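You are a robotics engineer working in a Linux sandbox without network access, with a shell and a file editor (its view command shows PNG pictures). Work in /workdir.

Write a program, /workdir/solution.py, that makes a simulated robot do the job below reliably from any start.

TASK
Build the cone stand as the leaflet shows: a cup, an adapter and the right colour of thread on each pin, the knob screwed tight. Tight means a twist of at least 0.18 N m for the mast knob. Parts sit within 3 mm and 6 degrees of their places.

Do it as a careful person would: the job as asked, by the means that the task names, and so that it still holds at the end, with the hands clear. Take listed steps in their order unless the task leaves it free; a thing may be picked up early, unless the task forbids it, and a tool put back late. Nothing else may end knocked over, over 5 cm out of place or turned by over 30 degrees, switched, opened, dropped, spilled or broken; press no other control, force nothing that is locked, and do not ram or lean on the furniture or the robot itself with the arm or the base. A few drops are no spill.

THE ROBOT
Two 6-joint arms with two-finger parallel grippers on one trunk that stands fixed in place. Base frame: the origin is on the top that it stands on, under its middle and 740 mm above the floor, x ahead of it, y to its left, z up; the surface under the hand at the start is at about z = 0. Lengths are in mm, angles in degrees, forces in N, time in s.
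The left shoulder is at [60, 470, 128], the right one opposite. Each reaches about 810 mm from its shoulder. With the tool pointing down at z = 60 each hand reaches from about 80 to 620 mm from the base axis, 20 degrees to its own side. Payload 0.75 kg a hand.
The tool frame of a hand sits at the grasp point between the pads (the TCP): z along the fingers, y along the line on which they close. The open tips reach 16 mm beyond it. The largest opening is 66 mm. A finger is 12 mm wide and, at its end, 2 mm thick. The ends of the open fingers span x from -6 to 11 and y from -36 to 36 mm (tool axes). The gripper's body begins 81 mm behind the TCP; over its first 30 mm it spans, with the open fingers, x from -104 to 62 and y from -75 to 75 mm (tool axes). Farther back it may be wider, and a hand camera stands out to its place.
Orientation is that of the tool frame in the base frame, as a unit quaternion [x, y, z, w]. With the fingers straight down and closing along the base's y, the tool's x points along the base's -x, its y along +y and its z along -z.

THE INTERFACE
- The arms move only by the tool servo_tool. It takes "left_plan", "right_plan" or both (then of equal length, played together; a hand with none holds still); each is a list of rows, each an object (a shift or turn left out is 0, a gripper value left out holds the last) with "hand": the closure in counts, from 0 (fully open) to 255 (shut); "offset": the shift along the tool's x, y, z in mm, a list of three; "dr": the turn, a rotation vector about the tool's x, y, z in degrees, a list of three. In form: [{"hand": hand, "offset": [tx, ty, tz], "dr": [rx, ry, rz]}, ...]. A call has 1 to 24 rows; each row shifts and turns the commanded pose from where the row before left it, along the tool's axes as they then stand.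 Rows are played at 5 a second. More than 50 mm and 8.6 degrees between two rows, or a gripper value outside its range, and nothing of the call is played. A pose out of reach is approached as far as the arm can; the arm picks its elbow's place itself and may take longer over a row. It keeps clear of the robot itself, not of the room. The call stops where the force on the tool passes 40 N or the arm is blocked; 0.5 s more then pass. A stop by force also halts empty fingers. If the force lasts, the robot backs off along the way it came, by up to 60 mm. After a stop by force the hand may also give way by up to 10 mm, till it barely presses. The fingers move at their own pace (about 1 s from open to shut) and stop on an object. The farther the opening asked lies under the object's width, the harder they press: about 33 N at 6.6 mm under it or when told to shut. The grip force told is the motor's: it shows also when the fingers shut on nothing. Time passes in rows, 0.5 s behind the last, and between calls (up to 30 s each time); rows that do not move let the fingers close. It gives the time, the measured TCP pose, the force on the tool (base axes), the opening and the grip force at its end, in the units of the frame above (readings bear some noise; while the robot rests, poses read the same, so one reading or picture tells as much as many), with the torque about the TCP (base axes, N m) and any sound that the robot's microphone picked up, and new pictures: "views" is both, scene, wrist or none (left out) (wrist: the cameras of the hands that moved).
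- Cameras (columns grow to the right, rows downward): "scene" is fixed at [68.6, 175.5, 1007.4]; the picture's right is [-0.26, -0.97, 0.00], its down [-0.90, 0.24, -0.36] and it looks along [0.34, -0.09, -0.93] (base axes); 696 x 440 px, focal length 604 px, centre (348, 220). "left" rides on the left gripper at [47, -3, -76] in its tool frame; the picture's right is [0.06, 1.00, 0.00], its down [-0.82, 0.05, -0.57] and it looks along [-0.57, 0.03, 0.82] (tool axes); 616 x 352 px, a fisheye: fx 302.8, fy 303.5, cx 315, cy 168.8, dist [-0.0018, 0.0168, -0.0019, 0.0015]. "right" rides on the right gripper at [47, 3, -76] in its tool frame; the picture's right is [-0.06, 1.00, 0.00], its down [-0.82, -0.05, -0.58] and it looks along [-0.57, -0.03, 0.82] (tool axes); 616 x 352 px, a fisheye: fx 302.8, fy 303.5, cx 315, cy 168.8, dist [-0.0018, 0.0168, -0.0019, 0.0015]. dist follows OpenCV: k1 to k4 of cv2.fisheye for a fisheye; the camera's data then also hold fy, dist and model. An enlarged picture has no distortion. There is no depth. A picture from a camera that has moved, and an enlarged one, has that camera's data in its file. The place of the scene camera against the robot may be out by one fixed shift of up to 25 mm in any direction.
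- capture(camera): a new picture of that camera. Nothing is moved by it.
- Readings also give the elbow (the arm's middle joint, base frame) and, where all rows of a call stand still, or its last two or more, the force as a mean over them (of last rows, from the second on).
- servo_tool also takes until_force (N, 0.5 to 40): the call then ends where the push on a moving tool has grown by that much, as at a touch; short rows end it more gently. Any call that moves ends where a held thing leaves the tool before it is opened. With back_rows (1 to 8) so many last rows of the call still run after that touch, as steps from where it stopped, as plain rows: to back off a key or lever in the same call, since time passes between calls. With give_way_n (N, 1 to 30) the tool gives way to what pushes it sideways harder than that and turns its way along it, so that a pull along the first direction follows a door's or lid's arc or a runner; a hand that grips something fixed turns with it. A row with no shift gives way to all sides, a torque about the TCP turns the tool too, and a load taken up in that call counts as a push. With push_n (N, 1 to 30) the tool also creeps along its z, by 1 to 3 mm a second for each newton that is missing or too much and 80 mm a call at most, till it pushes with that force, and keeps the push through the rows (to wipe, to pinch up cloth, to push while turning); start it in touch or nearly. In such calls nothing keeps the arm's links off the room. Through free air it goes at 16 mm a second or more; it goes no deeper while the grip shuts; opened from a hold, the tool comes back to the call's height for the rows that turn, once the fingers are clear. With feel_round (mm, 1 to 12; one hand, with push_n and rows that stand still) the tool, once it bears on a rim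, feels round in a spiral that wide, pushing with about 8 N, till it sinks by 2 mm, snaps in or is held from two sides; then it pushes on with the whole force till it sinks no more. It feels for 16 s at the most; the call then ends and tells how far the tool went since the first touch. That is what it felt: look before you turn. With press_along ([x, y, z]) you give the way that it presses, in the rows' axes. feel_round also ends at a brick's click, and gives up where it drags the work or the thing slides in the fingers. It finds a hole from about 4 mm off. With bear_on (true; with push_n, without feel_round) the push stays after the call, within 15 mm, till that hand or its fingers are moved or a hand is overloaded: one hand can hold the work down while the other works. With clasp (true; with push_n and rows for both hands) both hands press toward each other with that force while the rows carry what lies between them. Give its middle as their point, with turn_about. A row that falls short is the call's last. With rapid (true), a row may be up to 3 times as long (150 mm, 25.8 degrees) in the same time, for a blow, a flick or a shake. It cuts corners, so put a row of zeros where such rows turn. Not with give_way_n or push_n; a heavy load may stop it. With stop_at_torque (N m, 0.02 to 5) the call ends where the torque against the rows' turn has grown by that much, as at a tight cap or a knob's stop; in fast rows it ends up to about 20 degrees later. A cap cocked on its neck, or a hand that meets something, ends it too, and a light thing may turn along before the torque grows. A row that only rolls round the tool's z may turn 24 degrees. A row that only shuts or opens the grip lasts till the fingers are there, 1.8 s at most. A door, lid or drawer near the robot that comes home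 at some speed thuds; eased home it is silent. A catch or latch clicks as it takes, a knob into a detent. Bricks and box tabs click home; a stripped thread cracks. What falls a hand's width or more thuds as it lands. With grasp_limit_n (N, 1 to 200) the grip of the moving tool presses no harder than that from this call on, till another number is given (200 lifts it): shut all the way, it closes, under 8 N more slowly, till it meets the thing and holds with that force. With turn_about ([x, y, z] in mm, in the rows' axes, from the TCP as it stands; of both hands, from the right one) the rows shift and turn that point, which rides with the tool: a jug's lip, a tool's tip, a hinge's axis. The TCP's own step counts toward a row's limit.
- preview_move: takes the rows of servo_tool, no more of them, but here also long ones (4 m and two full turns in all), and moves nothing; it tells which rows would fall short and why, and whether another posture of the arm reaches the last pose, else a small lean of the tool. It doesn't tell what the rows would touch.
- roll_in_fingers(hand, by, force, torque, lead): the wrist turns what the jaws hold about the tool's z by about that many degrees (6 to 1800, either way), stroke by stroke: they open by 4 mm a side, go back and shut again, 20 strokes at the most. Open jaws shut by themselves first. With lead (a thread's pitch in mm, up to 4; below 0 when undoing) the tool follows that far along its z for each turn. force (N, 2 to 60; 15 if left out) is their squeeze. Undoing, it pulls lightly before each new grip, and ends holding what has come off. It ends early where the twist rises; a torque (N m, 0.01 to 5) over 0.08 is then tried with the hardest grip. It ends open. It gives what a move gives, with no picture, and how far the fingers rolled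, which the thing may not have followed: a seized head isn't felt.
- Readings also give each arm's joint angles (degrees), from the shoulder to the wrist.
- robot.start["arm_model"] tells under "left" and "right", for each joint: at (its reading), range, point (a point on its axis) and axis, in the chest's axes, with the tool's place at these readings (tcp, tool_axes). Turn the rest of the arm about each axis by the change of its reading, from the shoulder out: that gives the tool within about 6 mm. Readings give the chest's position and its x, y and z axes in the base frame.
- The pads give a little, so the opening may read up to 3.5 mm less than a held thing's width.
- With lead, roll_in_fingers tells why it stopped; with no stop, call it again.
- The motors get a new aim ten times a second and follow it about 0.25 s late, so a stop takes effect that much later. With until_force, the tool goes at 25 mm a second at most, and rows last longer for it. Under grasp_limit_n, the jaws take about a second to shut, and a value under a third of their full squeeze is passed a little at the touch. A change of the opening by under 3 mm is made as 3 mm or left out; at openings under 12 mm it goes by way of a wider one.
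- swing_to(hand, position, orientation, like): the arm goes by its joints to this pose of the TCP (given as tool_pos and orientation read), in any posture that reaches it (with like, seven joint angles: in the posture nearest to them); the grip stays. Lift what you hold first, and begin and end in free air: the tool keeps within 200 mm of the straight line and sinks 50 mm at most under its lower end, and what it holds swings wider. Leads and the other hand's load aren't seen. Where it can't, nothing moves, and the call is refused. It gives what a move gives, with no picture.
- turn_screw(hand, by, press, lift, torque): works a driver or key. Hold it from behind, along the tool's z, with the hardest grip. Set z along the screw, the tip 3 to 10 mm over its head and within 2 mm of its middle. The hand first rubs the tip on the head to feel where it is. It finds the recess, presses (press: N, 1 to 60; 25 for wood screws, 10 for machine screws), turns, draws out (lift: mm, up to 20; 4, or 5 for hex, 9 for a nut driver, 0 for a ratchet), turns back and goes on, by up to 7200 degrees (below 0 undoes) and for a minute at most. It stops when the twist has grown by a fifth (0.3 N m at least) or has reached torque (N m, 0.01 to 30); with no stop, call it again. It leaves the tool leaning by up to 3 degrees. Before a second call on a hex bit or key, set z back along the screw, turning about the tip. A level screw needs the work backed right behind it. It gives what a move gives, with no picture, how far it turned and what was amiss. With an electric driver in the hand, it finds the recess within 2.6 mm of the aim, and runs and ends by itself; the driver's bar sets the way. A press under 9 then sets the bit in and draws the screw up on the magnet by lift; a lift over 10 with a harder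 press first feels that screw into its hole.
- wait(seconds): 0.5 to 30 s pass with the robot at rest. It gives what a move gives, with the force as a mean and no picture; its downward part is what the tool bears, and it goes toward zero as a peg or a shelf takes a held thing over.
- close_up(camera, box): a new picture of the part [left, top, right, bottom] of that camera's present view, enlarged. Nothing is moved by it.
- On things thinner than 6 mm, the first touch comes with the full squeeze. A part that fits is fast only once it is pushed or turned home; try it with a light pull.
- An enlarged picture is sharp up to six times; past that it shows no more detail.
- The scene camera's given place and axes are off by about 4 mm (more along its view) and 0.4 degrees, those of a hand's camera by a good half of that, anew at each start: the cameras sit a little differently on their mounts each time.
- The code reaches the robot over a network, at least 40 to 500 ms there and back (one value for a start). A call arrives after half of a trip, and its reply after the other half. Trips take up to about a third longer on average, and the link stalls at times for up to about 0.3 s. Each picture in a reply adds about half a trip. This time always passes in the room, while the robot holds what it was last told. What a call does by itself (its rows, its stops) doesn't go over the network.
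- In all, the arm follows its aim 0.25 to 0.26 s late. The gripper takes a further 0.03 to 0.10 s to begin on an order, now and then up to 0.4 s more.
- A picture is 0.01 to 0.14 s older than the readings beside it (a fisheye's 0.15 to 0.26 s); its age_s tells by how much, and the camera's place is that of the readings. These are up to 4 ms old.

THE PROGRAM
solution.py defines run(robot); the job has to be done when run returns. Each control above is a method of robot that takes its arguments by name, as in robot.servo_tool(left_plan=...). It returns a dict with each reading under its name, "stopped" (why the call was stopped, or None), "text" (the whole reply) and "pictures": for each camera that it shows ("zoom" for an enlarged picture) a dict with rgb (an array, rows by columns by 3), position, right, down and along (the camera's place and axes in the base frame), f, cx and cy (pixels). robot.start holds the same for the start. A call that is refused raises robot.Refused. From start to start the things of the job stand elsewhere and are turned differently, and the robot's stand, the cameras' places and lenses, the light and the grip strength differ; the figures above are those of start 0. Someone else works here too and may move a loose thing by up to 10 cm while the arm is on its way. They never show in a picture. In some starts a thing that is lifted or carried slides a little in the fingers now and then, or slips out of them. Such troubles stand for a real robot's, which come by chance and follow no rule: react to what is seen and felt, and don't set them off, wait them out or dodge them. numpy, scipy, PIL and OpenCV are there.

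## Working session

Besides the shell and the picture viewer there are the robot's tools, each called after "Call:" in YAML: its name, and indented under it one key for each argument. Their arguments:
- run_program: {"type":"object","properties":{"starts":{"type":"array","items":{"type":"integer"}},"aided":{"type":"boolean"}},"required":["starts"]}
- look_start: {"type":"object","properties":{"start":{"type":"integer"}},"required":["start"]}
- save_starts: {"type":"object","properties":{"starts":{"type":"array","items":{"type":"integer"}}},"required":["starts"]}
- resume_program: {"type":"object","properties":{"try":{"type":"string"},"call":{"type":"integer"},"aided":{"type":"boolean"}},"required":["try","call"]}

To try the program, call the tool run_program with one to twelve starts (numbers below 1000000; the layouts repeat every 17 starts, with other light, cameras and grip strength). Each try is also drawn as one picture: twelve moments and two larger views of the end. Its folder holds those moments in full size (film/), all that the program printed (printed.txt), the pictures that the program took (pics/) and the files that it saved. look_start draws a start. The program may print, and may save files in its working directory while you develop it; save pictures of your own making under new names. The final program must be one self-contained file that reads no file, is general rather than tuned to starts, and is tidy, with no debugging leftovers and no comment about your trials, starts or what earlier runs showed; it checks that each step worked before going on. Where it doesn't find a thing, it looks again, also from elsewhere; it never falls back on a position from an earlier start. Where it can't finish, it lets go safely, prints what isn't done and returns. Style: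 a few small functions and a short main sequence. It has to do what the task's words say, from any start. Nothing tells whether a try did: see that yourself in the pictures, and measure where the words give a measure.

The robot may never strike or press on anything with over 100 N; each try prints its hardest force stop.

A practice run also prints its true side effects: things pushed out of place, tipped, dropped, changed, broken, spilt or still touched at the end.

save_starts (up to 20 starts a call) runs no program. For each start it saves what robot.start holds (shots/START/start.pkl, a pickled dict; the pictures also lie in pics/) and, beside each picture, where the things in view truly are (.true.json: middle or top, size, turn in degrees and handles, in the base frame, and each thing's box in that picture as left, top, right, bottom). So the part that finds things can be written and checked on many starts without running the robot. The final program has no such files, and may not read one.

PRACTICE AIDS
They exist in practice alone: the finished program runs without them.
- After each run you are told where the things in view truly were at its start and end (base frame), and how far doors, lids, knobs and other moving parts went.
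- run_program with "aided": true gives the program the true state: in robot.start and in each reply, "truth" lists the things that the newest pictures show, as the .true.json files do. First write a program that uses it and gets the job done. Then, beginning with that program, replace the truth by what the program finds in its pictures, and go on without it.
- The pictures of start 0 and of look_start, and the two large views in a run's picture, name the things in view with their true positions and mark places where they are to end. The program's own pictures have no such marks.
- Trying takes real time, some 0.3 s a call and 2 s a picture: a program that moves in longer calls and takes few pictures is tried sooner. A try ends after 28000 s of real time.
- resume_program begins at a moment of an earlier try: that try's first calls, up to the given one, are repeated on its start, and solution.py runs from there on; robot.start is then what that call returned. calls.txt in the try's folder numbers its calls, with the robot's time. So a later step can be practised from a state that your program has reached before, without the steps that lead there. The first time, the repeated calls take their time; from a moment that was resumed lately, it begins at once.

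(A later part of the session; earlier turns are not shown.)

```bash
cd /workdir; cat runs/012_start0/log.txt | cut -c1-200 | grep -v "detect" | head -150; du -sh runs; df -h /workdir | tail -1
```

```text
25 calibrated side=left score=0.94 errors=[ 0.   -0.    1.22  0.04  0.05  0.02  0.12 -0.03  0.37 -2.77 -0.79 -2.02  2.87 -0.33  0.23 -0.32 -0.2   0.03] base=[382.55 156.53   8.     0.     0.   -89.29]
40 calibrated side=right score=0.94 errors=[ 9.94  1.74  2.17 -0.09 -0.15  0.04  0.28  0.04  0.18  0.27 -0.67  0.64  2.57  3.09 -1.31  0.11  0.06 -0.02] base=[382.55 156.53   8.     0.     0.   -89.29
40 found kind=bar middle=[492.46 157.95  23.01] z=[ 0.02 -0.    1.  ]
40 found kind=mast middle=[272.99 151.48  23.85] z=[ 0. -1.  0.]
40 found kind=cup middle=[408.26 362.    13.63] z=[-0.01 -0.01  1.  ]
40 found kind=cup middle=[490.21 363.05  13.74] z=[-0.02 -0.02  1.  ]
40 found kind=cup middle=[489.66 443.59  13.3 ] z=[-0.01 -0.03  1.  ]
40 found kind=cup middle=[407.2  441.82  13.95] z=[-0.03 -0.03  1.  ]
40 found kind=red cone middle=[ 505.3  -218.38   17.64] z=[-0.18 -0.98 -0.12]
40 found kind=yellow cone middle=[442.19 -33.91  41.51] z=[-0.  0.  1.]
40 found kind=green cone middle=[ 377.69 -111.96   41.9 ] z=[-0.   -0.02  1.  ]
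40 found kind=blue cone middle=[375.04 -47.43  42.38] z=[-0.  0.  1.]
40 found kind=adapter middle=[257.15 365.34  25.88] z=[ 0.01 -0.01  1.  ]
40 found kind=adapter middle=[325.5  365.79  26.69] z=[ 0.01 -0.01  1.  ]
40 found kind=adapter middle=[256.23 435.09  26.59] z=[ 0.02 -0.01  1.  ]
40 found kind=adapter middle=[324.23 436.05  26.15] z=[-0.01 -0.    1.  ]
40 plan kind=cup side=left cost=11.01 grasp=[ -0.   0.  18.   0. 180.   0.] start=[408.3  362.08   8.13   0.47  -0.77  59.99] end=[381.13 270.52  21.     0.     0.   -29.29]
44   fit sight cup score=0.92 tries=2 moved=[-1.22 -0.51  0.08 -0.56  0.32  0.  ]
50 shut miss=[-0.07 -0.48 -0.28 -0.07  0.18 -0.03] width=50.40 force=8.40
54   fit gauge cup score=0.69 tries=10 moved=[-0.12 -0.76  0.26  0.16 -0.93  0.03]
55   fit aim base score=0.93 tries=2 moved=[-0.7  -0.41  0.    0.    0.   -0.05]
59 settled miss=[0.01 0.14 0.02 0.05 0.03 0.03]
60 lowered height=46 miss=[ 0.46 -0.04 -0.34  0.15  0.13 -0.07] force=[0.5 0.5 0.3]
61 lowered height=-1 miss=[-0.12  0.17  1.3  -0.06  0.01  0.17] force=[-0.5  0.1  0.6]
65   fit sight cup score=0.85 tries=2 moved=[ 0.51  0.03 -0.14 -0.02 -0.33  0.  ]
65 fitted kind=cup miss=[ 0.38  0.19  0.17 -0.09 -0.32  0.17]
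65 plan kind=cup side=left cost=11.41 grasp=[ -0.   0.  18.   0. 180.   0.] start=[490.32 363.15   8.25   0.54  -1.53  44.99] end=[381.24 208.12  21.     0.     0.   -44.34]
68   fit sight cup score=0.89 tries=2 moved=[-1.26 -0.62 -0.38 -0.97  1.14  0.  ]
74 shut miss=[-0.71  0.6   0.3   0.18 -0.07  0.04] width=49.20 force=8.70
78   fit gauge cup score=0.78 tries=10 moved=[ 0.18 -0.55 -0.48 -0.16  0.08  0.  ]
79   fit aim base score=0.89 tries=2 moved=[-0.16  0.63  0.    0.    0.   -0.02]
83 settled miss=[-0.22  0.18  0.21 -0.01 -0.04  0.  ]
84 lowered height=46 miss=[-0.38  0.43 -1.05  0.1   0.05 -0.1 ] force=[-1.1  0.8 -1.4]
85 lowered height=-1 miss=[-0.35  0.04  1.4  -0.01 -0.1   0.19] force=[-0.6  0.   2.8]
89   fit sight cup score=0.86 tries=2 moved=[ 0.83  0.05  0.17 -0.02  0.17  0.  ]
89 fitted kind=cup miss=[ 0.51  0.09  0.57 -0.02  0.07  0.19]
89 plan kind=cup side=left cost=12.41 grasp=[ -0.   0.  18.   0. 180.   0.] start=[489.74 443.73   7.8    0.79  -1.66  74.99] end=[382.26 104.76  21.     0.     0.   -44.36]
93   fit sight cup score=0.91 tries=2 moved=[-1.9  -1.23 -0.   -1.45  0.63 -0.  ]
98 shut miss=[ 0.44 -0.19  1.62 -0.03 -0.23  0.17] width=48.80 force=9.60
102   fit gauge cup score=0.81 tries=2 moved=[ 0.74 -0.62  0.92 -0.12  2.32  0.  ]
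103   fit aim base score=0.91 tries=2 moved=[ 0.78  0.06  0.   -0.   -0.    0.05]
111 settled miss=[-0.48 -0.16  0.06 -0.16  0.19  0.06]
112 lowered height=46 miss=[-0.2  -0.6  -0.47 -0.06 -0.09  0.11] force=[-0.8  0.3  0.3]
113 lowered height=-1 miss=[-0.53  0.23  1.42 -0.18 -0.1   0.14] force=[ 0.2 -0.3 -0.3]
117   fit sight cup score=0.86 tries=2 moved=[ 0.44  0.12 -0.24  0.08 -0.15  0.  ]
117 fitted kind=cup miss=[-0.05  0.28  0.18 -0.1  -0.25  0.14]
117 plan kind=cup side=left cost=12.45 grasp=[ -0.   0.  18.   0. 180.   0.] start=[407.37 441.96   8.45   0.14  -2.4   74.97] end=[383.82  42.83  21.     0.     0.   -59.31]
121   fit sight cup score=0.90 tries=2 moved=[-1.51 -0.61 -0.41 -1.19  1.52  0.  ]
125 shut miss=[-1.15  0.18 -0.59  0.09  0.19  0.04] width=48.80 force=8.70
129   fit gauge cup score=0.82 tries=2 moved=[-0.17 -0.63  1.   -0.1   3.72  0.01]
130   fit aim base score=0.91 tries=2 moved=[ 0.2  -0.08  0.   -0.    0.    0.01]
138 settled miss=[ 0.25  0.28  0.36  0.12 -0.06  0.2 ]
139 lowered height=46 miss=[-0.16 -0.39  1.93 -0.08  0.05 -0.16] force=[-1.6  2.2 -0.5]
140 lowered height=-1 miss=[-0.91  0.12  3.42 -0.09 -0.03 -0.08] force=[-1.9  2.5  0. ]
144   fit sight cup score=0.90 tries=2 moved=[ 0.65  0.31 -2.26  0.1  -0.04  0.  ]
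144 fitted kind=cup miss=[-0.24  0.41  0.16  0.02 -0.07 -0.08]
144 plan kind=adapter side=left cost=8.98 grasp=[ -0.   0.  19.   0. 180.   0.] start=[256.84 365.59   7.88   0.32   0.86 -32.12] end=[381.27 270.73  24.     0.     0.   -14.3 ]
147   fit sight adapter score=0.91 tries=2 moved=[-0.96 -0.28  0.73 -0.5  -0.75  0.2 ]
151 shut miss=[-0.66  0.1  -0.55  0.07  0.2  -0.12] width=20.00 force=14.80
154   fit gauge adapter score=0.87 tries=2 moved=[ 0.09 -0.48  0.03  0.02  0.05  0.07]
155   fit aim base score=0.94 tries=2 moved=[-0.78 -0.46  0.    0.    0.    0.02]
156 settled miss=[-0.22  0.3   0.51 -0.02 -0.    0.  ]
157 lowered height=43 miss=[ 0.33 -0.1  -0.05  0.05  0.01  0.01] force=[-0.5  0.8  0.7]
158 lowered height=-1 miss=[ 0.52 -0.15  1.21  0.26  0.18 -0.19] force=[-1.5  0.9  4.2]
162   fit sight adapter score=0.85 tries=2 moved=[-0.03  0.2   0.49 -0.23 -0.35  0.24]
162 fitted kind=adapter miss=[ 0.42  0.13  0.7   0.02 -0.17  0.06]
162 plan kind=adapter side=left cost=8.45 grasp=[ -0.   0.  19.   0. 180.   0.] start=[325.19 366.13   8.69   0.5    1.01 -45.48] end=[381.23 208.27  24.    -0.     0.   -44.29]
165   fit sight adapter score=0.91 tries=2 moved=[-1.52 -0.2  -0.31 -0.83 -0.76  0.02]
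171 shut miss=[-0.24  0.34 -0.28  0.19  0.17 -0.24] width=21.20 force=15.60
174   fit gauge adapter score=0.85 tries=2 moved=[ 1.05 -0.56 -0.15 -0.3   0.53  0.08]
175   fit aim base score=0.91 tries=2 moved=[ 0.17  0.68  0.    0.   -0.   -0.07]
183 settled miss=[-0.    0.43  0.74  0.25  0.04 -0.14]
184 lowered height=43 miss=[-0.29 -0.14 -0.14 -0.13 -0.16 -0.05] force=[-0.1  0.2 -0.6]
185 lowered height=-1 miss=[-0.81  0.12  2.   -0.03 -0.15  0.01] force=[-0.4  1.5  0.4]
189   fit sight adapter score=0.89 tries=2 moved=[ 0.54 -0.03 -0.7   0.02 -0.03 -0.12]
189 fitted kind=adapter miss=[-0.22  0.07  0.31 -0.01 -0.18 -0.11]
189 plan kind=adapter side=left cost=8.44 grasp=[ -0.   0.  19.   0. 180.   0.] start=[255.82 435.36   8.6    0.64   1.04   1.05] end=[382.64 104.96  24.     0.     0.   -44.35]
192   fit sight adapter score=0.91 tries=2 moved=[-1.29 -0.48  0.04 -0.54 -1.04 -0.54]
196 shut miss=[-0.16  0.72  0.06  0.01  0.23  0.06] width=21.20 force=16.10
199   fit gauge adapter score=0.87 tries=2 moved=[ 0.04 -0.68  0.16  0.07  0.33  0.09]
200   fit aim base score=0.90 tries=2 moved=[ 0.95 -0.99  0.   -0.   -0.    0.06]
206 settled miss=[ 0.2   0.32  0.7   0.02  0.02 -0.03]
207 lowered height=43 miss=[ 0.09 -0.49  1.42 -0.19 -0.14 -0.14] force=[-2.   1.4  0.4]
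208 lowered height=-1 miss=[-0.06 -0.22  1.21 -0.15 -0.1  -0.2 ] force=[-1.7  1.5 -1.2]
212   fit sight adapter score=0.89 tries=2 moved=[-0.4   1.41  0.03  0.17  0.   -0.07]
212 fitted kind=adapter miss=[-0.42  1.15  0.24  0.03 -0.1  -0.27]
212 plan kind=adapter side=left cost=8.56 grasp=[ -0.   0.  19.   0. 180.   0.] start=[324.24 436.19   8.15   0.18  -0.3    2.18] end=[384.4   41.98  24.     0.     0.   -59.3 ]
215   fit sight adapter score=0.91 tries=2 moved=[-1.61 -0.74  0.15 -0.14  0.32  0.22]
223 shut miss=[ 0.44 -0.62  0.26 -0.13 -0.3  -0.21] width=21.20 force=12.40
226   fit gauge adapter score=0.66 tries=10 moved=[ 0.42 -0.59  0.04  0.05  0.29 -0.04]
227   fit aim base score=0.93 tries=2 moved=[-0.43  0.4  -0.   -0.    0.   -0.01]
235 settled miss=[ 0.71 -0.45  0.62 -0.07 -0.07 -0.  ]
236 lowered height=43 miss=[ 0.44 -0.92  2.35 -0.19 -0.26 -0.01] force=[-0.6  0.8  1. ]
237 lowered height=-1 miss=[ 0.59 -1.32  3.48 -0.37 -0.26 -0.08] force=[ 0.6 -1.4 -1.1]
241   fit sight adapter score=0.89 tries=2 moved=[-0.6   2.16 -2.15  0.27  0.12  0.12]
241 fitted kind=adapter miss=[ 0.09  0.71  0.33 -0.1  -0.14  0.05]
241 plan kind=red cone side=right cost=8.55 grasp=[   7.07    0.     47.07   -0.   -135.     -0.  ] start=[ 511.27 -185.48   21.81   66.86  -78.82   57.93] end=[270.   0.   8.   0.   0. 150.]
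245   fit sight red cone score=0.83 tries=2 moved=[ 0.73 -2.23 -0.9  -2.55  0.97 -1.69]
252 shut miss=[ 0.12  1.23  0.58  0.1  -0.02  0.25] width=35.20 force=13.00
256   fit gauge red cone score=0.88 tries=2 moved=[-1.33  1.49  0.24 -0.24 -0.35 -0.17]
262   fit sight red cone score=0.91 tries=2 moved=[ 0.98  0.08 -1.09 -0.59 -0.03  0.13]
266 plan kind=red cone side=left cost=0.01 grasp=[ -0.   0.  50.   0. 180.   0.] start=[271.72   2.29   6.58   0.19   0.29 -61.29] end=[381.19 270.36  24.     0.     0.   -29.31]
269   fit sight red cone score=0.91 tries=2 moved=[-0.51  1.08  1.88 -0.27 -0.26 -0.36]
273 shut miss=[ 1.14 -0.53  1.66 -0.35 -0.4  -0.18] width=35.20 force=12.50
276   fit gauge red cone score=0.89 tries=2 moved=[ 0.52 -0.59 -0.38 -0.03 -0.24  0.15]
277   fit aim base score=0.94 tries=2 moved=[-0.58 -0.11  0.    0.    0.    0.01]
282 settled miss=[ 0.01  0.19 -0.02 -0.1  -0.08 -0.1 ]
283 lowered height=43 miss=[-0.01  0.65  0.71  0.15  0.1  -0.2 ] force=[ 0.7 -0.4 -0.7]
284 lowered height=-1 miss=[ 0.31 -1.17  1.65  0.04 -0.19  0.04] force=[-0.3  0.9 -0.3]
288   fit sight red cone score=0.91 tries=2 moved=[ 0.17  0.36  0.39 -0.07  0.1  -0.12]
288 fitted kind=red cone miss=[ 0.65 -0.78  1.04 -0.03 -0.09 -0.08]
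288 plan kind=yellow cone side=left cost=2.32 grasp=[ -3.42   0.    49.4    0.   160.     0.  ] start=[442.31 -33.97   7.81  -0.    -0.23 -61.19] end=[381.35 208.26  24.     0.     0.   -14.3 ]
291   fit sight yellow cone score=0.89 tries=2 moved=[-0.42  0.92  0.78 -0.07  0.07 -0.7 ]
295 shut miss=[ 0.9  -1.15  2.77 -0.35 -0.39 -0.05] width=35.00 force=12.30
298   fit gauge yellow cone score=0.88 tries=2 moved=[ 0.74 -0.57 -0.32 -0.14  0.42 -0.22]
299   fit aim base score=0.96 tries=2 moved=[-0.12 -0.04  0.    0.    0.   -0.06]
307 settled miss=[-0.06 -0.73 -1.03 -0.14 -0.07 -0.28]
308 lowered height=43 miss=[ 1.14 -0.65 -0.27  0.09 -0.29 -0.09] force=[ 0.2  0.  -0.3]
309 lowered height=-1 miss=[ 1.26 -0.87  1.84  0.05 -0.26  0.16] force=[-1.7  0.9  2.5]
313   fit sight yellow cone score=0.89 tries=2 moved=[-0.2   0.59 -0.1  -0.08  0.17 -0.62]
313 fitted kind=yellow cone miss=[ 1.3  -0.24  0.75 -0.03 -0.09 -0.45]
313 plan kind=green cone side=left cost=3.27 grasp=[ -5.     0.    48.66   0.   150.     0.  ] start=[ 377.8  -111.19    8.21    1.25    0.66  -71.67] end=[382.45 104.22  24.     0.     0.   -44.36]
316   fit sight green cone score=0.84 tries=2 moved=[ 0.04 -1.29  0.07 -1.25  0.1  -0.7 ]
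321 shut miss=[ 0.08 -0.92 -1.38 -0.16  0.07 -0.06] width=35.60 force=16.10
324   fit gauge green cone score=0.76 tries=10 moved=[ 0.33 -0.65 -0.3  -0.06  0.41 -0.07]
325   fit aim base score=0.93 tries=2 moved=[ 0.27  0.23 -0.    0.    0.   -0.01]
332 settled miss=[ 0.12 -0.12 -0.23 -0.08 -0.02  0.08]
333 lowered height=43 miss=[-1.48  0.23 -0.43 -0.17  0.16 -0.07] force=[ 0.1 -0.5 -0.4]
334 lowered height=-1 miss=[ 0.17 -0.23  1.55 -0.26 -0.26  0.08] force=[ 0.  -0.2  0.9]
338   fit sight green cone score=0.88 tries=2 moved=[ 0.92 -0.21 -0.11  0.39  0.27 -0.14]
338 fitted kind=green cone miss=[ 1.31 -0.66  0.47  0.13  0.01 -0.06]
338 plan kind=blue cone side=left cost=1.08 grasp=[ -1.74   0.    49.85   0.   170.     0.  ] start=[375.18 -47.58   8.68  -0.12  -0.33 -56.27] end=[383.4   42.46  24.    -0.     0.   -59.36]
341   fit sight blue cone score=0.88 tries=2 moved=[ 0.12 -1.35 -0.3   0.26  0.11 -0.43]
345 shut miss=[ 0.45 -1.68  2.83 -0.28 -0.17  0.12] width=33.60 force=15.80
348   fit gauge blue cone score=0.84 tries=2 moved=[-1.2  -0.51 -0.29  0.05 -0.07 -0.35]
349   fit aim base score=0.90 tries=2 moved=[ 0.63 -0.09 -0.    0.    0.    0.07]
354 settled miss=[-0.1  -0.05  0.75 -0.05 -0.13  0.08]
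355 lowered height=43 miss=[ 0.34 -0.95  1.66 -0.43 -0.31  0.06] force=[ 1.2 -1.4 -0.1]
356 lowered height=-1 miss=[ 0.02 -0.66  2.61 -0.33 -0.19  0.09] force=[ 0.5 -1.1 -1. ]
360   fit sight blue cone score=0.89 tries=2 moved=[ 0.58  0.02 -1.22  0.37  0.14 -0.29]
360 fitted kind=blue cone miss=[ 0.77 -0.94  0.4   0.03 -0.04 -0.2 ]
360 plan kind=mast side=left cost=14.73 grasp=[ -6.93   0.    56.     0.   120.     0.  ] start=[272.55 245.33  23.8   72.33  64.07 -63.76] end=[382.76 156.36  21.     0.     0.     0.7 ]
363   fit sight mast score=0.82 tries=2 moved=[ 0.15  0.27 -1.26 -0.65 -0.8   0.12]
367 shut miss=[-0.29  0.05 -0.56  0.12  0.02 -0.14] width=11.00 force=32.60
371   fit gauge mast score=0.68 tries=10 moved=[ 1.03 -0.01 -1.83 -0.4   2.22  0.18]
372   fit aim base score=0.73 tries=10 moved=[-1.4  -0.07 -0.    0.    0.   -0.31]
378 settled miss=[-0.17 -0.27 -0.54 -0.09 -0.04  0.09]
379 lowered height=21 miss=[ 0.35 -0.61  0.01  0.05  0.15  0.  ] force=[ 2.  -1.  -1.2]
380 lowered height=-1 miss=[ 0.99 -0.47  3.89 -0.29 -0.19 -0.  ] force=[-0.2  0.7  1.9]
384   fit sight mast score=0.79 tries=10 moved=[-3.4   0.24 -2.44  0.36  1.44 -0.22]
1.1G	runs
/dev/vda        252G  2.6G   79G   4% /
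```

```bash
cd /workdir; cat dev/x5.py dev/x7.py; cat runs/019*/log.txt | cut -c1-220; cat runs/014*/log.txt | cut -c1-220 | head -80; python3 - <<'E'
import json,glob
for s in (0,5,9,11,14,15):
    f=glob.glob(f'/workdir/shots/{s}/pics/*scene*.true.json') or glob.glob(f'/workdir/shots/{s}/*/*scene*true.json')
    print(s,f[:1])
E
```

```text
def run(robot):
    robot=DEV['rec']=Rec(robot); T=resumed(robot,'012_start0',384); mast=T.fitted[-1]
    mast.pose=T.base.pose@shift(0,0,PLATE_TOP)
    bar=persist(T,fit,BAR,mast,shift(0,0,SHOULDER),6.75)
    snap(T)
    arm=T.left; seat=shift(0,0,SHOULDER+BAR_TOP); mouth=STUD_TOP-SHOULDER-BAR_TOP
    place=persist(T,lambda T: insert(T,arm,mast,inv(mast.pose)@fetch(T,KNOB,mast.pose@seat,mouth+HOVER),mouth))
    snap(T)
    View(T.right,apply(place,Z*10),30)
    for i in range(4):
        r=arm.call('roll_in_fingers',hand='left',by=1800,force=15,torque=0.25,lead=1.0)
        note('rolled',at=(inv(place)@arm.tool()@arm.held)[:3,3],w=arm.width,t=r['text'].split('chest axes')[1][50:],Tq=r['left_ft_torque'])
        View(T.right,apply(place,Z*10),30)
        if r['stopped']: break
    arm.slide(shift(40*Z)@arm.tool()); View(T.right,apply(place,Z*10),30)
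def run(robot):
    robot=DEV['rec']=Rec(robot); T=Table(robot); arm=T.left; rng=np.random.default_rng(1); P=np.array([0,0,20.]); W=np.array([0,0,0,1,1,0.])
    home=shift(377,150,228)@hand_down(-90)
    arm.follow(arm.route(arm.q,arm.joints(home)))
    for prof,ease in ([-1,-1,0,0,0],1),([-1,-1,-.5,-.2,0,0,0],1),([-1,-1,0,0],0),([-1.5,-1.5,-1.,-.5,0,0],0):
        for k in range(4):
            arm.slide(shift(0,0,15)@home); arm.slide(home,pace=6)
            target=apply(arm.tool(),P)+np.r_[rng.normal(size=2)*.8,-3]
            goal=arm.q; log=[]
            for it in range(6):
                steps=arm.steps_to(P,target)*W; log.append(np.degrees(steps[3:5]))
                goal=goal+steps*(1 if it<2 else .5)
                arm.play([arm.aim_for(goal+np.radians(p)*W,W*(1 if i>1 else -1)) for i,p in enumerate(prof)]+[arm.aim_for(goal,0*W)]*ease)
            log.append(np.degrees(arm.steps_to(P,target)[3:5]))
            arm.dip(P,target-3*Z); log.append(np.degrees(arm.steps_to(P,target)[3:5]))
            note('t',v=(len(prof),ease),j4=np.array(log)[:,0],j5=np.array(log)[:,1])
0 calibrated side=left errors=[ 0.   -0.    1.22  0.04  0.05  0.02  0.12 -0.03  0.37 -2.77 -0.79 -2.02  2.87 -0.33  0.23 -0.32 -0.2   0.03] base=[381.37 156.29   8.    -0.     0.   -89.61]
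0 calibrated side=right errors=[ 9.94  1.74  2.17 -0.09 -0.15  0.04  0.28  0.04  0.18  0.27 -0.67  0.64  2.57  3.09 -1.31  0.11  0.06 -0.02] base=[381.37 156.29   8.    -0.     0.   -89.61]
384 snap fitted=13
384 plan kind=bar side=left cost=4.97 grasp=[ -0.    0.   12.5   0.  180.    0. ] start=[492.39 157.96  18.61  -0.72   0.77 -89.28] end=[381.37 156.29 191.    -0.     0.   -89.61]
389   fit sight bar score=0.95 tries=2 moved=[-0.03 -0.16  0.15  0.22 -0.11 -0.  ]
394 shut miss=[-0.43  0.7  -0.92  0.27  0.24  0.05] width=21.20 force=32.40
395 snap fitted=13
397   fit gauge bar score=0.84 tries=2 moved=[ 0.3  -0.65  0.52 -0.32 -0.13 -0.07]
401   fit witness mast score=0.85 tries=2 moved=[ 1.17  1.45  0.48 -0.03 -0.03  0.61]
403   fit witness mast score=0.78 tries=10 moved=[ 1.93  0.35  0.15  0.   -0.03 -1.1 ]
403   fit witness bar score=0.89 tries=2 moved=[-1.51  0.48  0.54 -0.26 -0.37 -0.16]
406 trim steps=[0.18 0.35] extra=[0. 0.] q=[ 43.85  19.55  66.08   2.85  95.99 -43.46]
407 trim steps=[-0.08  0.07] extra=[-0.06  0.05] q=[ 43.81  19.61  66.01   3.2   96.35 -43.45]
408 trim steps=[0.19 0.06] extra=[0.07 0.09] q=[ 43.84  19.59  66.04   2.85  96.34 -43.45]
409 trim steps=[-0.11 -0.2 ] extra=[-0.01 -0.05] q=[ 43.87  19.56  66.06   3.08  96.57 -43.39]
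410 trim steps=[ 0.13 -0.08] extra=[ 0.09 -0.11] q=[ 43.87  19.57  66.05   2.85  96.45 -43.42]
411 trim steps=[0.11 0.02] extra=[ 0.16 -0.09] q=[ 43.88  19.56  66.07   2.85  96.34 -43.41]
412 trim steps=[0.11 0.02] extra=[0.24 0.  ] q=[ 43.88  19.56  66.07   2.85  96.34 -43.41]
413 trim steps=[-0.34  0.03] extra=[0. 0.] q=[ 43.87  19.56  66.03   3.31  96.37 -43.37]
414 trimmed at=[-0.78 -0.04 10.09] q=[ 43.81  19.44  66.23   2.96  96.18 -43.48]
415 dipped at=[ 0.04  0.79 -4.04] q=[ 43.86  20.47  66.1    2.85  96.31 -43.45] force=[-1.5  2.3 -1.6]
416 lowered at=[0.64 0.29 0.17] force=[ 2.  -0.7  4. ]
420   fit sight bar score=0.91 tries=2 moved=[1.76 0.19 1.04 0.9  0.4  0.23]
420 fitted kind=bar miss=[ 2.06 -0.45  1.21  0.54  0.29  0.14]
420 snap fitted=14
420 plan kind=knob side=right cost=5.07 grasp=[ -0.   0.  20.   0. 180.   0.] start=[305.6 -74.    8.    0.    0.   30. ] end=[170.   0.   0.   0.   0.  75.]
424   fit sight knob score=0.84 tries=2 moved=[-0.08  1.15 -0.82 -0.41 -0.74  0.09]
430 shut miss=[ 0.41 -0.8  -0.51 -0.03  0.23 -0.15] width=24.40 force=18.00
433   fit gauge knob score=0.74 tries=10 moved=[ 0.4   1.41  0.51  0.22  0.36 -0.01]
439   fit sight knob score=0.81 tries=2 moved=[ 0.62 -0.04 -0.05 -0.29 -0.32  0.01]
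439 plan kind=knob side=left cost=6.77 grasp=[ -0.   0.  20.   0. 180.   0.] start=[170.06   0.33  -0.93  -0.09  -0.48 -44.98] end=[381.37 156.29 200.    -0.     0.   -89.61]
443   fit sight knob score=0.84 tries=2 moved=[ 1.55 -1.22  0.74  0.19 -0.43  0.04]
448 shut miss=[-0.25  0.29 -0.54  0.11  0.23  0.16] width=25.00 force=17.70
451   fit gauge knob score=0.74 tries=10 moved=[ 1.39 -0.58 -0.62 -0.14 -0.33  0.02]
454   fit witness mast score=0.76 tries=10 moved=[-0.24  0.37 -0.34 -0.01 -0.01  0.3 ]
457   fit witness mast score=0.57 tries=10 moved=[ 1.57 -0.65 -0.39  0.   -0.   -0.23]
457   fit witness knob score=0.60 tries=10 moved=[-1.38  0.87  1.5  -0.46 -0.08 -0.  ]
462 trim steps=[-0.02  0.17] extra=[0. 0.] q=[ 44.49  19.76  62.56   2.07  98.94 -42.85]
463 trim steps=[-0.03  0.24] extra=[0.   0.17] q=[ 44.44  19.83  62.46   2.18  98.97 -42.88]
464 trim steps=[ 0.09 -0.22] extra=[0.   0.02] q=[ 44.44  19.82  62.4    2.07  99.5  -42.89]
465 trim steps=[ 0.04 -0.09] extra=[ 0.03 -0.07] q=[ 44.41  19.82  62.37   2.19  99.41 -42.91]
466 trim steps=[ 0.06 -0.06] extra=[ 0.   -0.11] q=[ 44.4   19.75  62.46   2.19  99.28 -43.  ]
467 trim steps=[-0.05  0.05] extra=[-0.04 -0.07] q=[ 44.45  19.75  62.48   2.19  99.15 -42.95]
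468 trim steps=[-0.05  0.1 ] extra=[-0.07  0.07] q=[ 44.45  19.79  62.4    2.19  99.18 -42.95]
469 trim steps=[0.18 0.06] extra=[0.06 0.11] q=[ 44.4   19.76  62.47   2.07  99.15 -42.94]
470 trimmed at=[-0.48 -0.81 12.78] q=[ 44.4   19.76  62.42   2.3   99.31 -42.98]
471 dipped at=[ 0.56  0.01 -2.31] q=[ 44.42  20.5   62.46   2.31  99.21 -42.9 ] force=[-0.8  0.6  0.6]
471 snap fitted=14
473 rolled at=[-1.05  7.62  0.2 ] w=38.80 t=0]]
fingers rolled: 831.0
strokes: 7 Tq=[0.04 0.03 0.02]
475   [roll_in_fingers stopped: the twist at the wrist rose to the torque asked for]
475 rolled at=[ -2.02   2.54 -17.56] w=66.00 t=0]]
fingers rolled: 201.0
strokes: 4
stopped: the twist at the wrist rose to the torque asked for Tq=[0.06 0.   0.01]
0 calibrated side=left errors=[ 0.   -0.    1.22  0.04  0.05  0.02  0.12 -0.03  0.37 -2.77 -0.79 -2.02  2.87 -0.33  0.23 -0.32 -0.2   0.03] base=[381.37 156.29   8.    -0.     0.   -89.61]
0 calibrated side=right errors=[ 9.94  1.74  2.17 -0.09 -0.15  0.04  0.28  0.04  0.18  0.27 -0.67  0.64  2.57  3.09 -1.31  0.11  0.06 -0.02] base=[381.37 156.29   8.    -0.     0.   -89.61]
384 snap fitted=13
384 plan kind=bar side=left cost=4.97 grasp=[ -0.    0.   12.5   0.  180.    0. ] start=[492.39 157.96  18.61  -0.72   0.77 -89.28] end=[381.37 156.29 191.    -0.     0.   -89.61]
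389   fit sight bar score=0.95 tries=2 moved=[ 0.03 -0.08  0.05  0.25 -0.1   0.02]
400 shut miss=[-1.3   1.31 -2.9   0.4   0.24 -0.23] width=21.20 force=33.20
401 snap fitted=13
403   fit gauge bar score=0.83 tries=2 moved=[ 0.31 -0.61  0.39 -0.52 -0.12  0.14]
404   fit aim mast score=0.83 tries=2 moved=[ 2.04  0.1  -0.11  0.05 -0.07 -0.23]
408 settled miss=[ 0.06 -0.22  1.31 -0.3  -0.22  0.07]
409 lowered height=9 miss=[ 0.48  0.08 -1.09  0.12  0.03 -0.23] force=[ 1.8 -2.4  0.7]
410 lowered height=-1 miss=[-0.83  0.91  8.32 -0.76 -0.73  0.2 ] force=[-1.6  1.3  5.7]
413   fit gauge bar score=0.81 tries=2 moved=[ 0.    0.   -0.03 -0.11  0.03  0.02]
414   fit aim mast score=0.79 tries=10 moved=[-0.17 -0.41 -0.1  -0.03 -0.01 -0.13]
422 settled miss=[ 0.24  0.18 -0.67  0.09  0.02 -0.23]
423 lowered height=9 miss=[ 0.78 -0.21 -0.67 -0.14 -0.24  0.04] force=[ 2.8 -1.4  1.1]
424 lowered height=-1 miss=[ 0.36  0.01  8.35 -0.78 -0.9   0.07] force=[ 1.5 -0.8  6.7]
427   fit gauge bar score=0.85 tries=2 moved=[-0.01  0.04  1.69  0.1   0.35  0.16]
428   fit aim mast score=0.80 tries=2 moved=[ 0.19  0.05 -0.07  0.02 -0.04  0.01]
431 settled miss=[ 0.35  0.13 -0.89  0.01 -0.09  0.08]
432 lowered height=9 miss=[-0.72  0.51  1.58 -0.06 -0.01 -0.11] force=[-1.6  0.4 -2. ]
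433 lowered height=-1 miss=[-0.49  0.58  1.68  0.02  0.06  0.04] force=[ 0.  -0.6  0.4]
437   fit sight bar score=0.91 tries=2 moved=[ 0.94 -0.5   0.59  0.29  0.11 -0.02]
437 fitted kind=bar miss=[0.45 0.08 1.27 0.31 0.18 0.03]
437 snap fitted=14
437 plan kind=knob side=right cost=5.07 grasp=[ -0.   0.  20.   0. 180.   0.] start=[305.6 -74.    8.    0.    0.   30. ] end=[170.   0.   0.   0.   0.  75.]
442   fit sight knob score=0.81 tries=2 moved=[-0.05  1.1  -0.57 -0.41 -0.79 -0.05]
447 shut miss=[ 0.69  0.15  0.15  0.18 -0.03 -0.12] width=24.20 force=18.00
450   fit gauge knob score=0.74 tries=10 moved=[-0.05  1.47 -0.62 -0.16 -0.49  0.08]
456   fit sight knob score=0.78 tries=10 moved=[ 1.   -0.4  -0.74 -0.15 -0.83  0.12]
456 plan kind=knob side=left cost=4.87 grasp=[ -0.   0.  20.   0. 180.   0.] start=[171.58   0.39  -0.37   0.12  -1.01  -0.06] end=[383.04 155.92 199.72   0.13  -0.07 -89.97]
460   fit sight knob score=0.84 tries=2 moved=[ 1.43 -1.07  0.7   0.41  0.09  0.07]
466 shut miss=[-0.95  0.34 -0.33  0.17  0.15  0.04] width=24.40 force=18.30
470   fit gauge knob score=0.74 tries=10 moved=[ 0.58 -0.61 -0.77  0.16 -0.35  0.05]
471   fit aim mast score=0.85 tries=2 moved=[ 0.1  -0.13  0.05 -0.03  0.05 -0.01]
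474 settled miss=[ 0.4  -0.25  0.81 -0.38 -0.28 -0.09]
474 snap fitted=14
475 lowered height=4 miss=[ 1.29 -1.6   5.73 -0.94 -0.87 -0.08] force=[ 3.3 -3.7  7.1]
475 snap fitted=14
477   [roll_in_fingers stopped: the grip shut on nothing]
477 rolled z=[ 1.7   1.01 27.75] w=0.00 keys=['stopped' 'text' 'time' 'left_tool_pos' 'left_orientation' 'left_contact_force' 'left_mean force' 'left_ft_torque' 'left_grip_width' 'left_finger_force' 'left_joint angles' '
 'right_tool_pos' 'right_orientation' 'right_contact_force' 'right_mean force' 'right_ft_torque' 'right_grip_width' 'right_finger_force' 'right_joint angles' 'right_elbow' 'chest position'
 'chest axes' 'heard' 'fingers rolled' 'strokes' 'pictures' 'wall' 'cpu' 'n']
0 ['/workdir/shots/0/pics/000_scene.true.json']
5 ['/workdir/shots/5/pics/000_scene.true.json']
9 ['/workdir/shots/9/pics/000_scene.true.json']
11 ['/workdir/shots/11/pics/000_scene.true.json']
14 ['/workdir/shots/14/pics/000_scene.true.json']
15 ['/workdir/shots/15/pics/000_scene.true.json']
```

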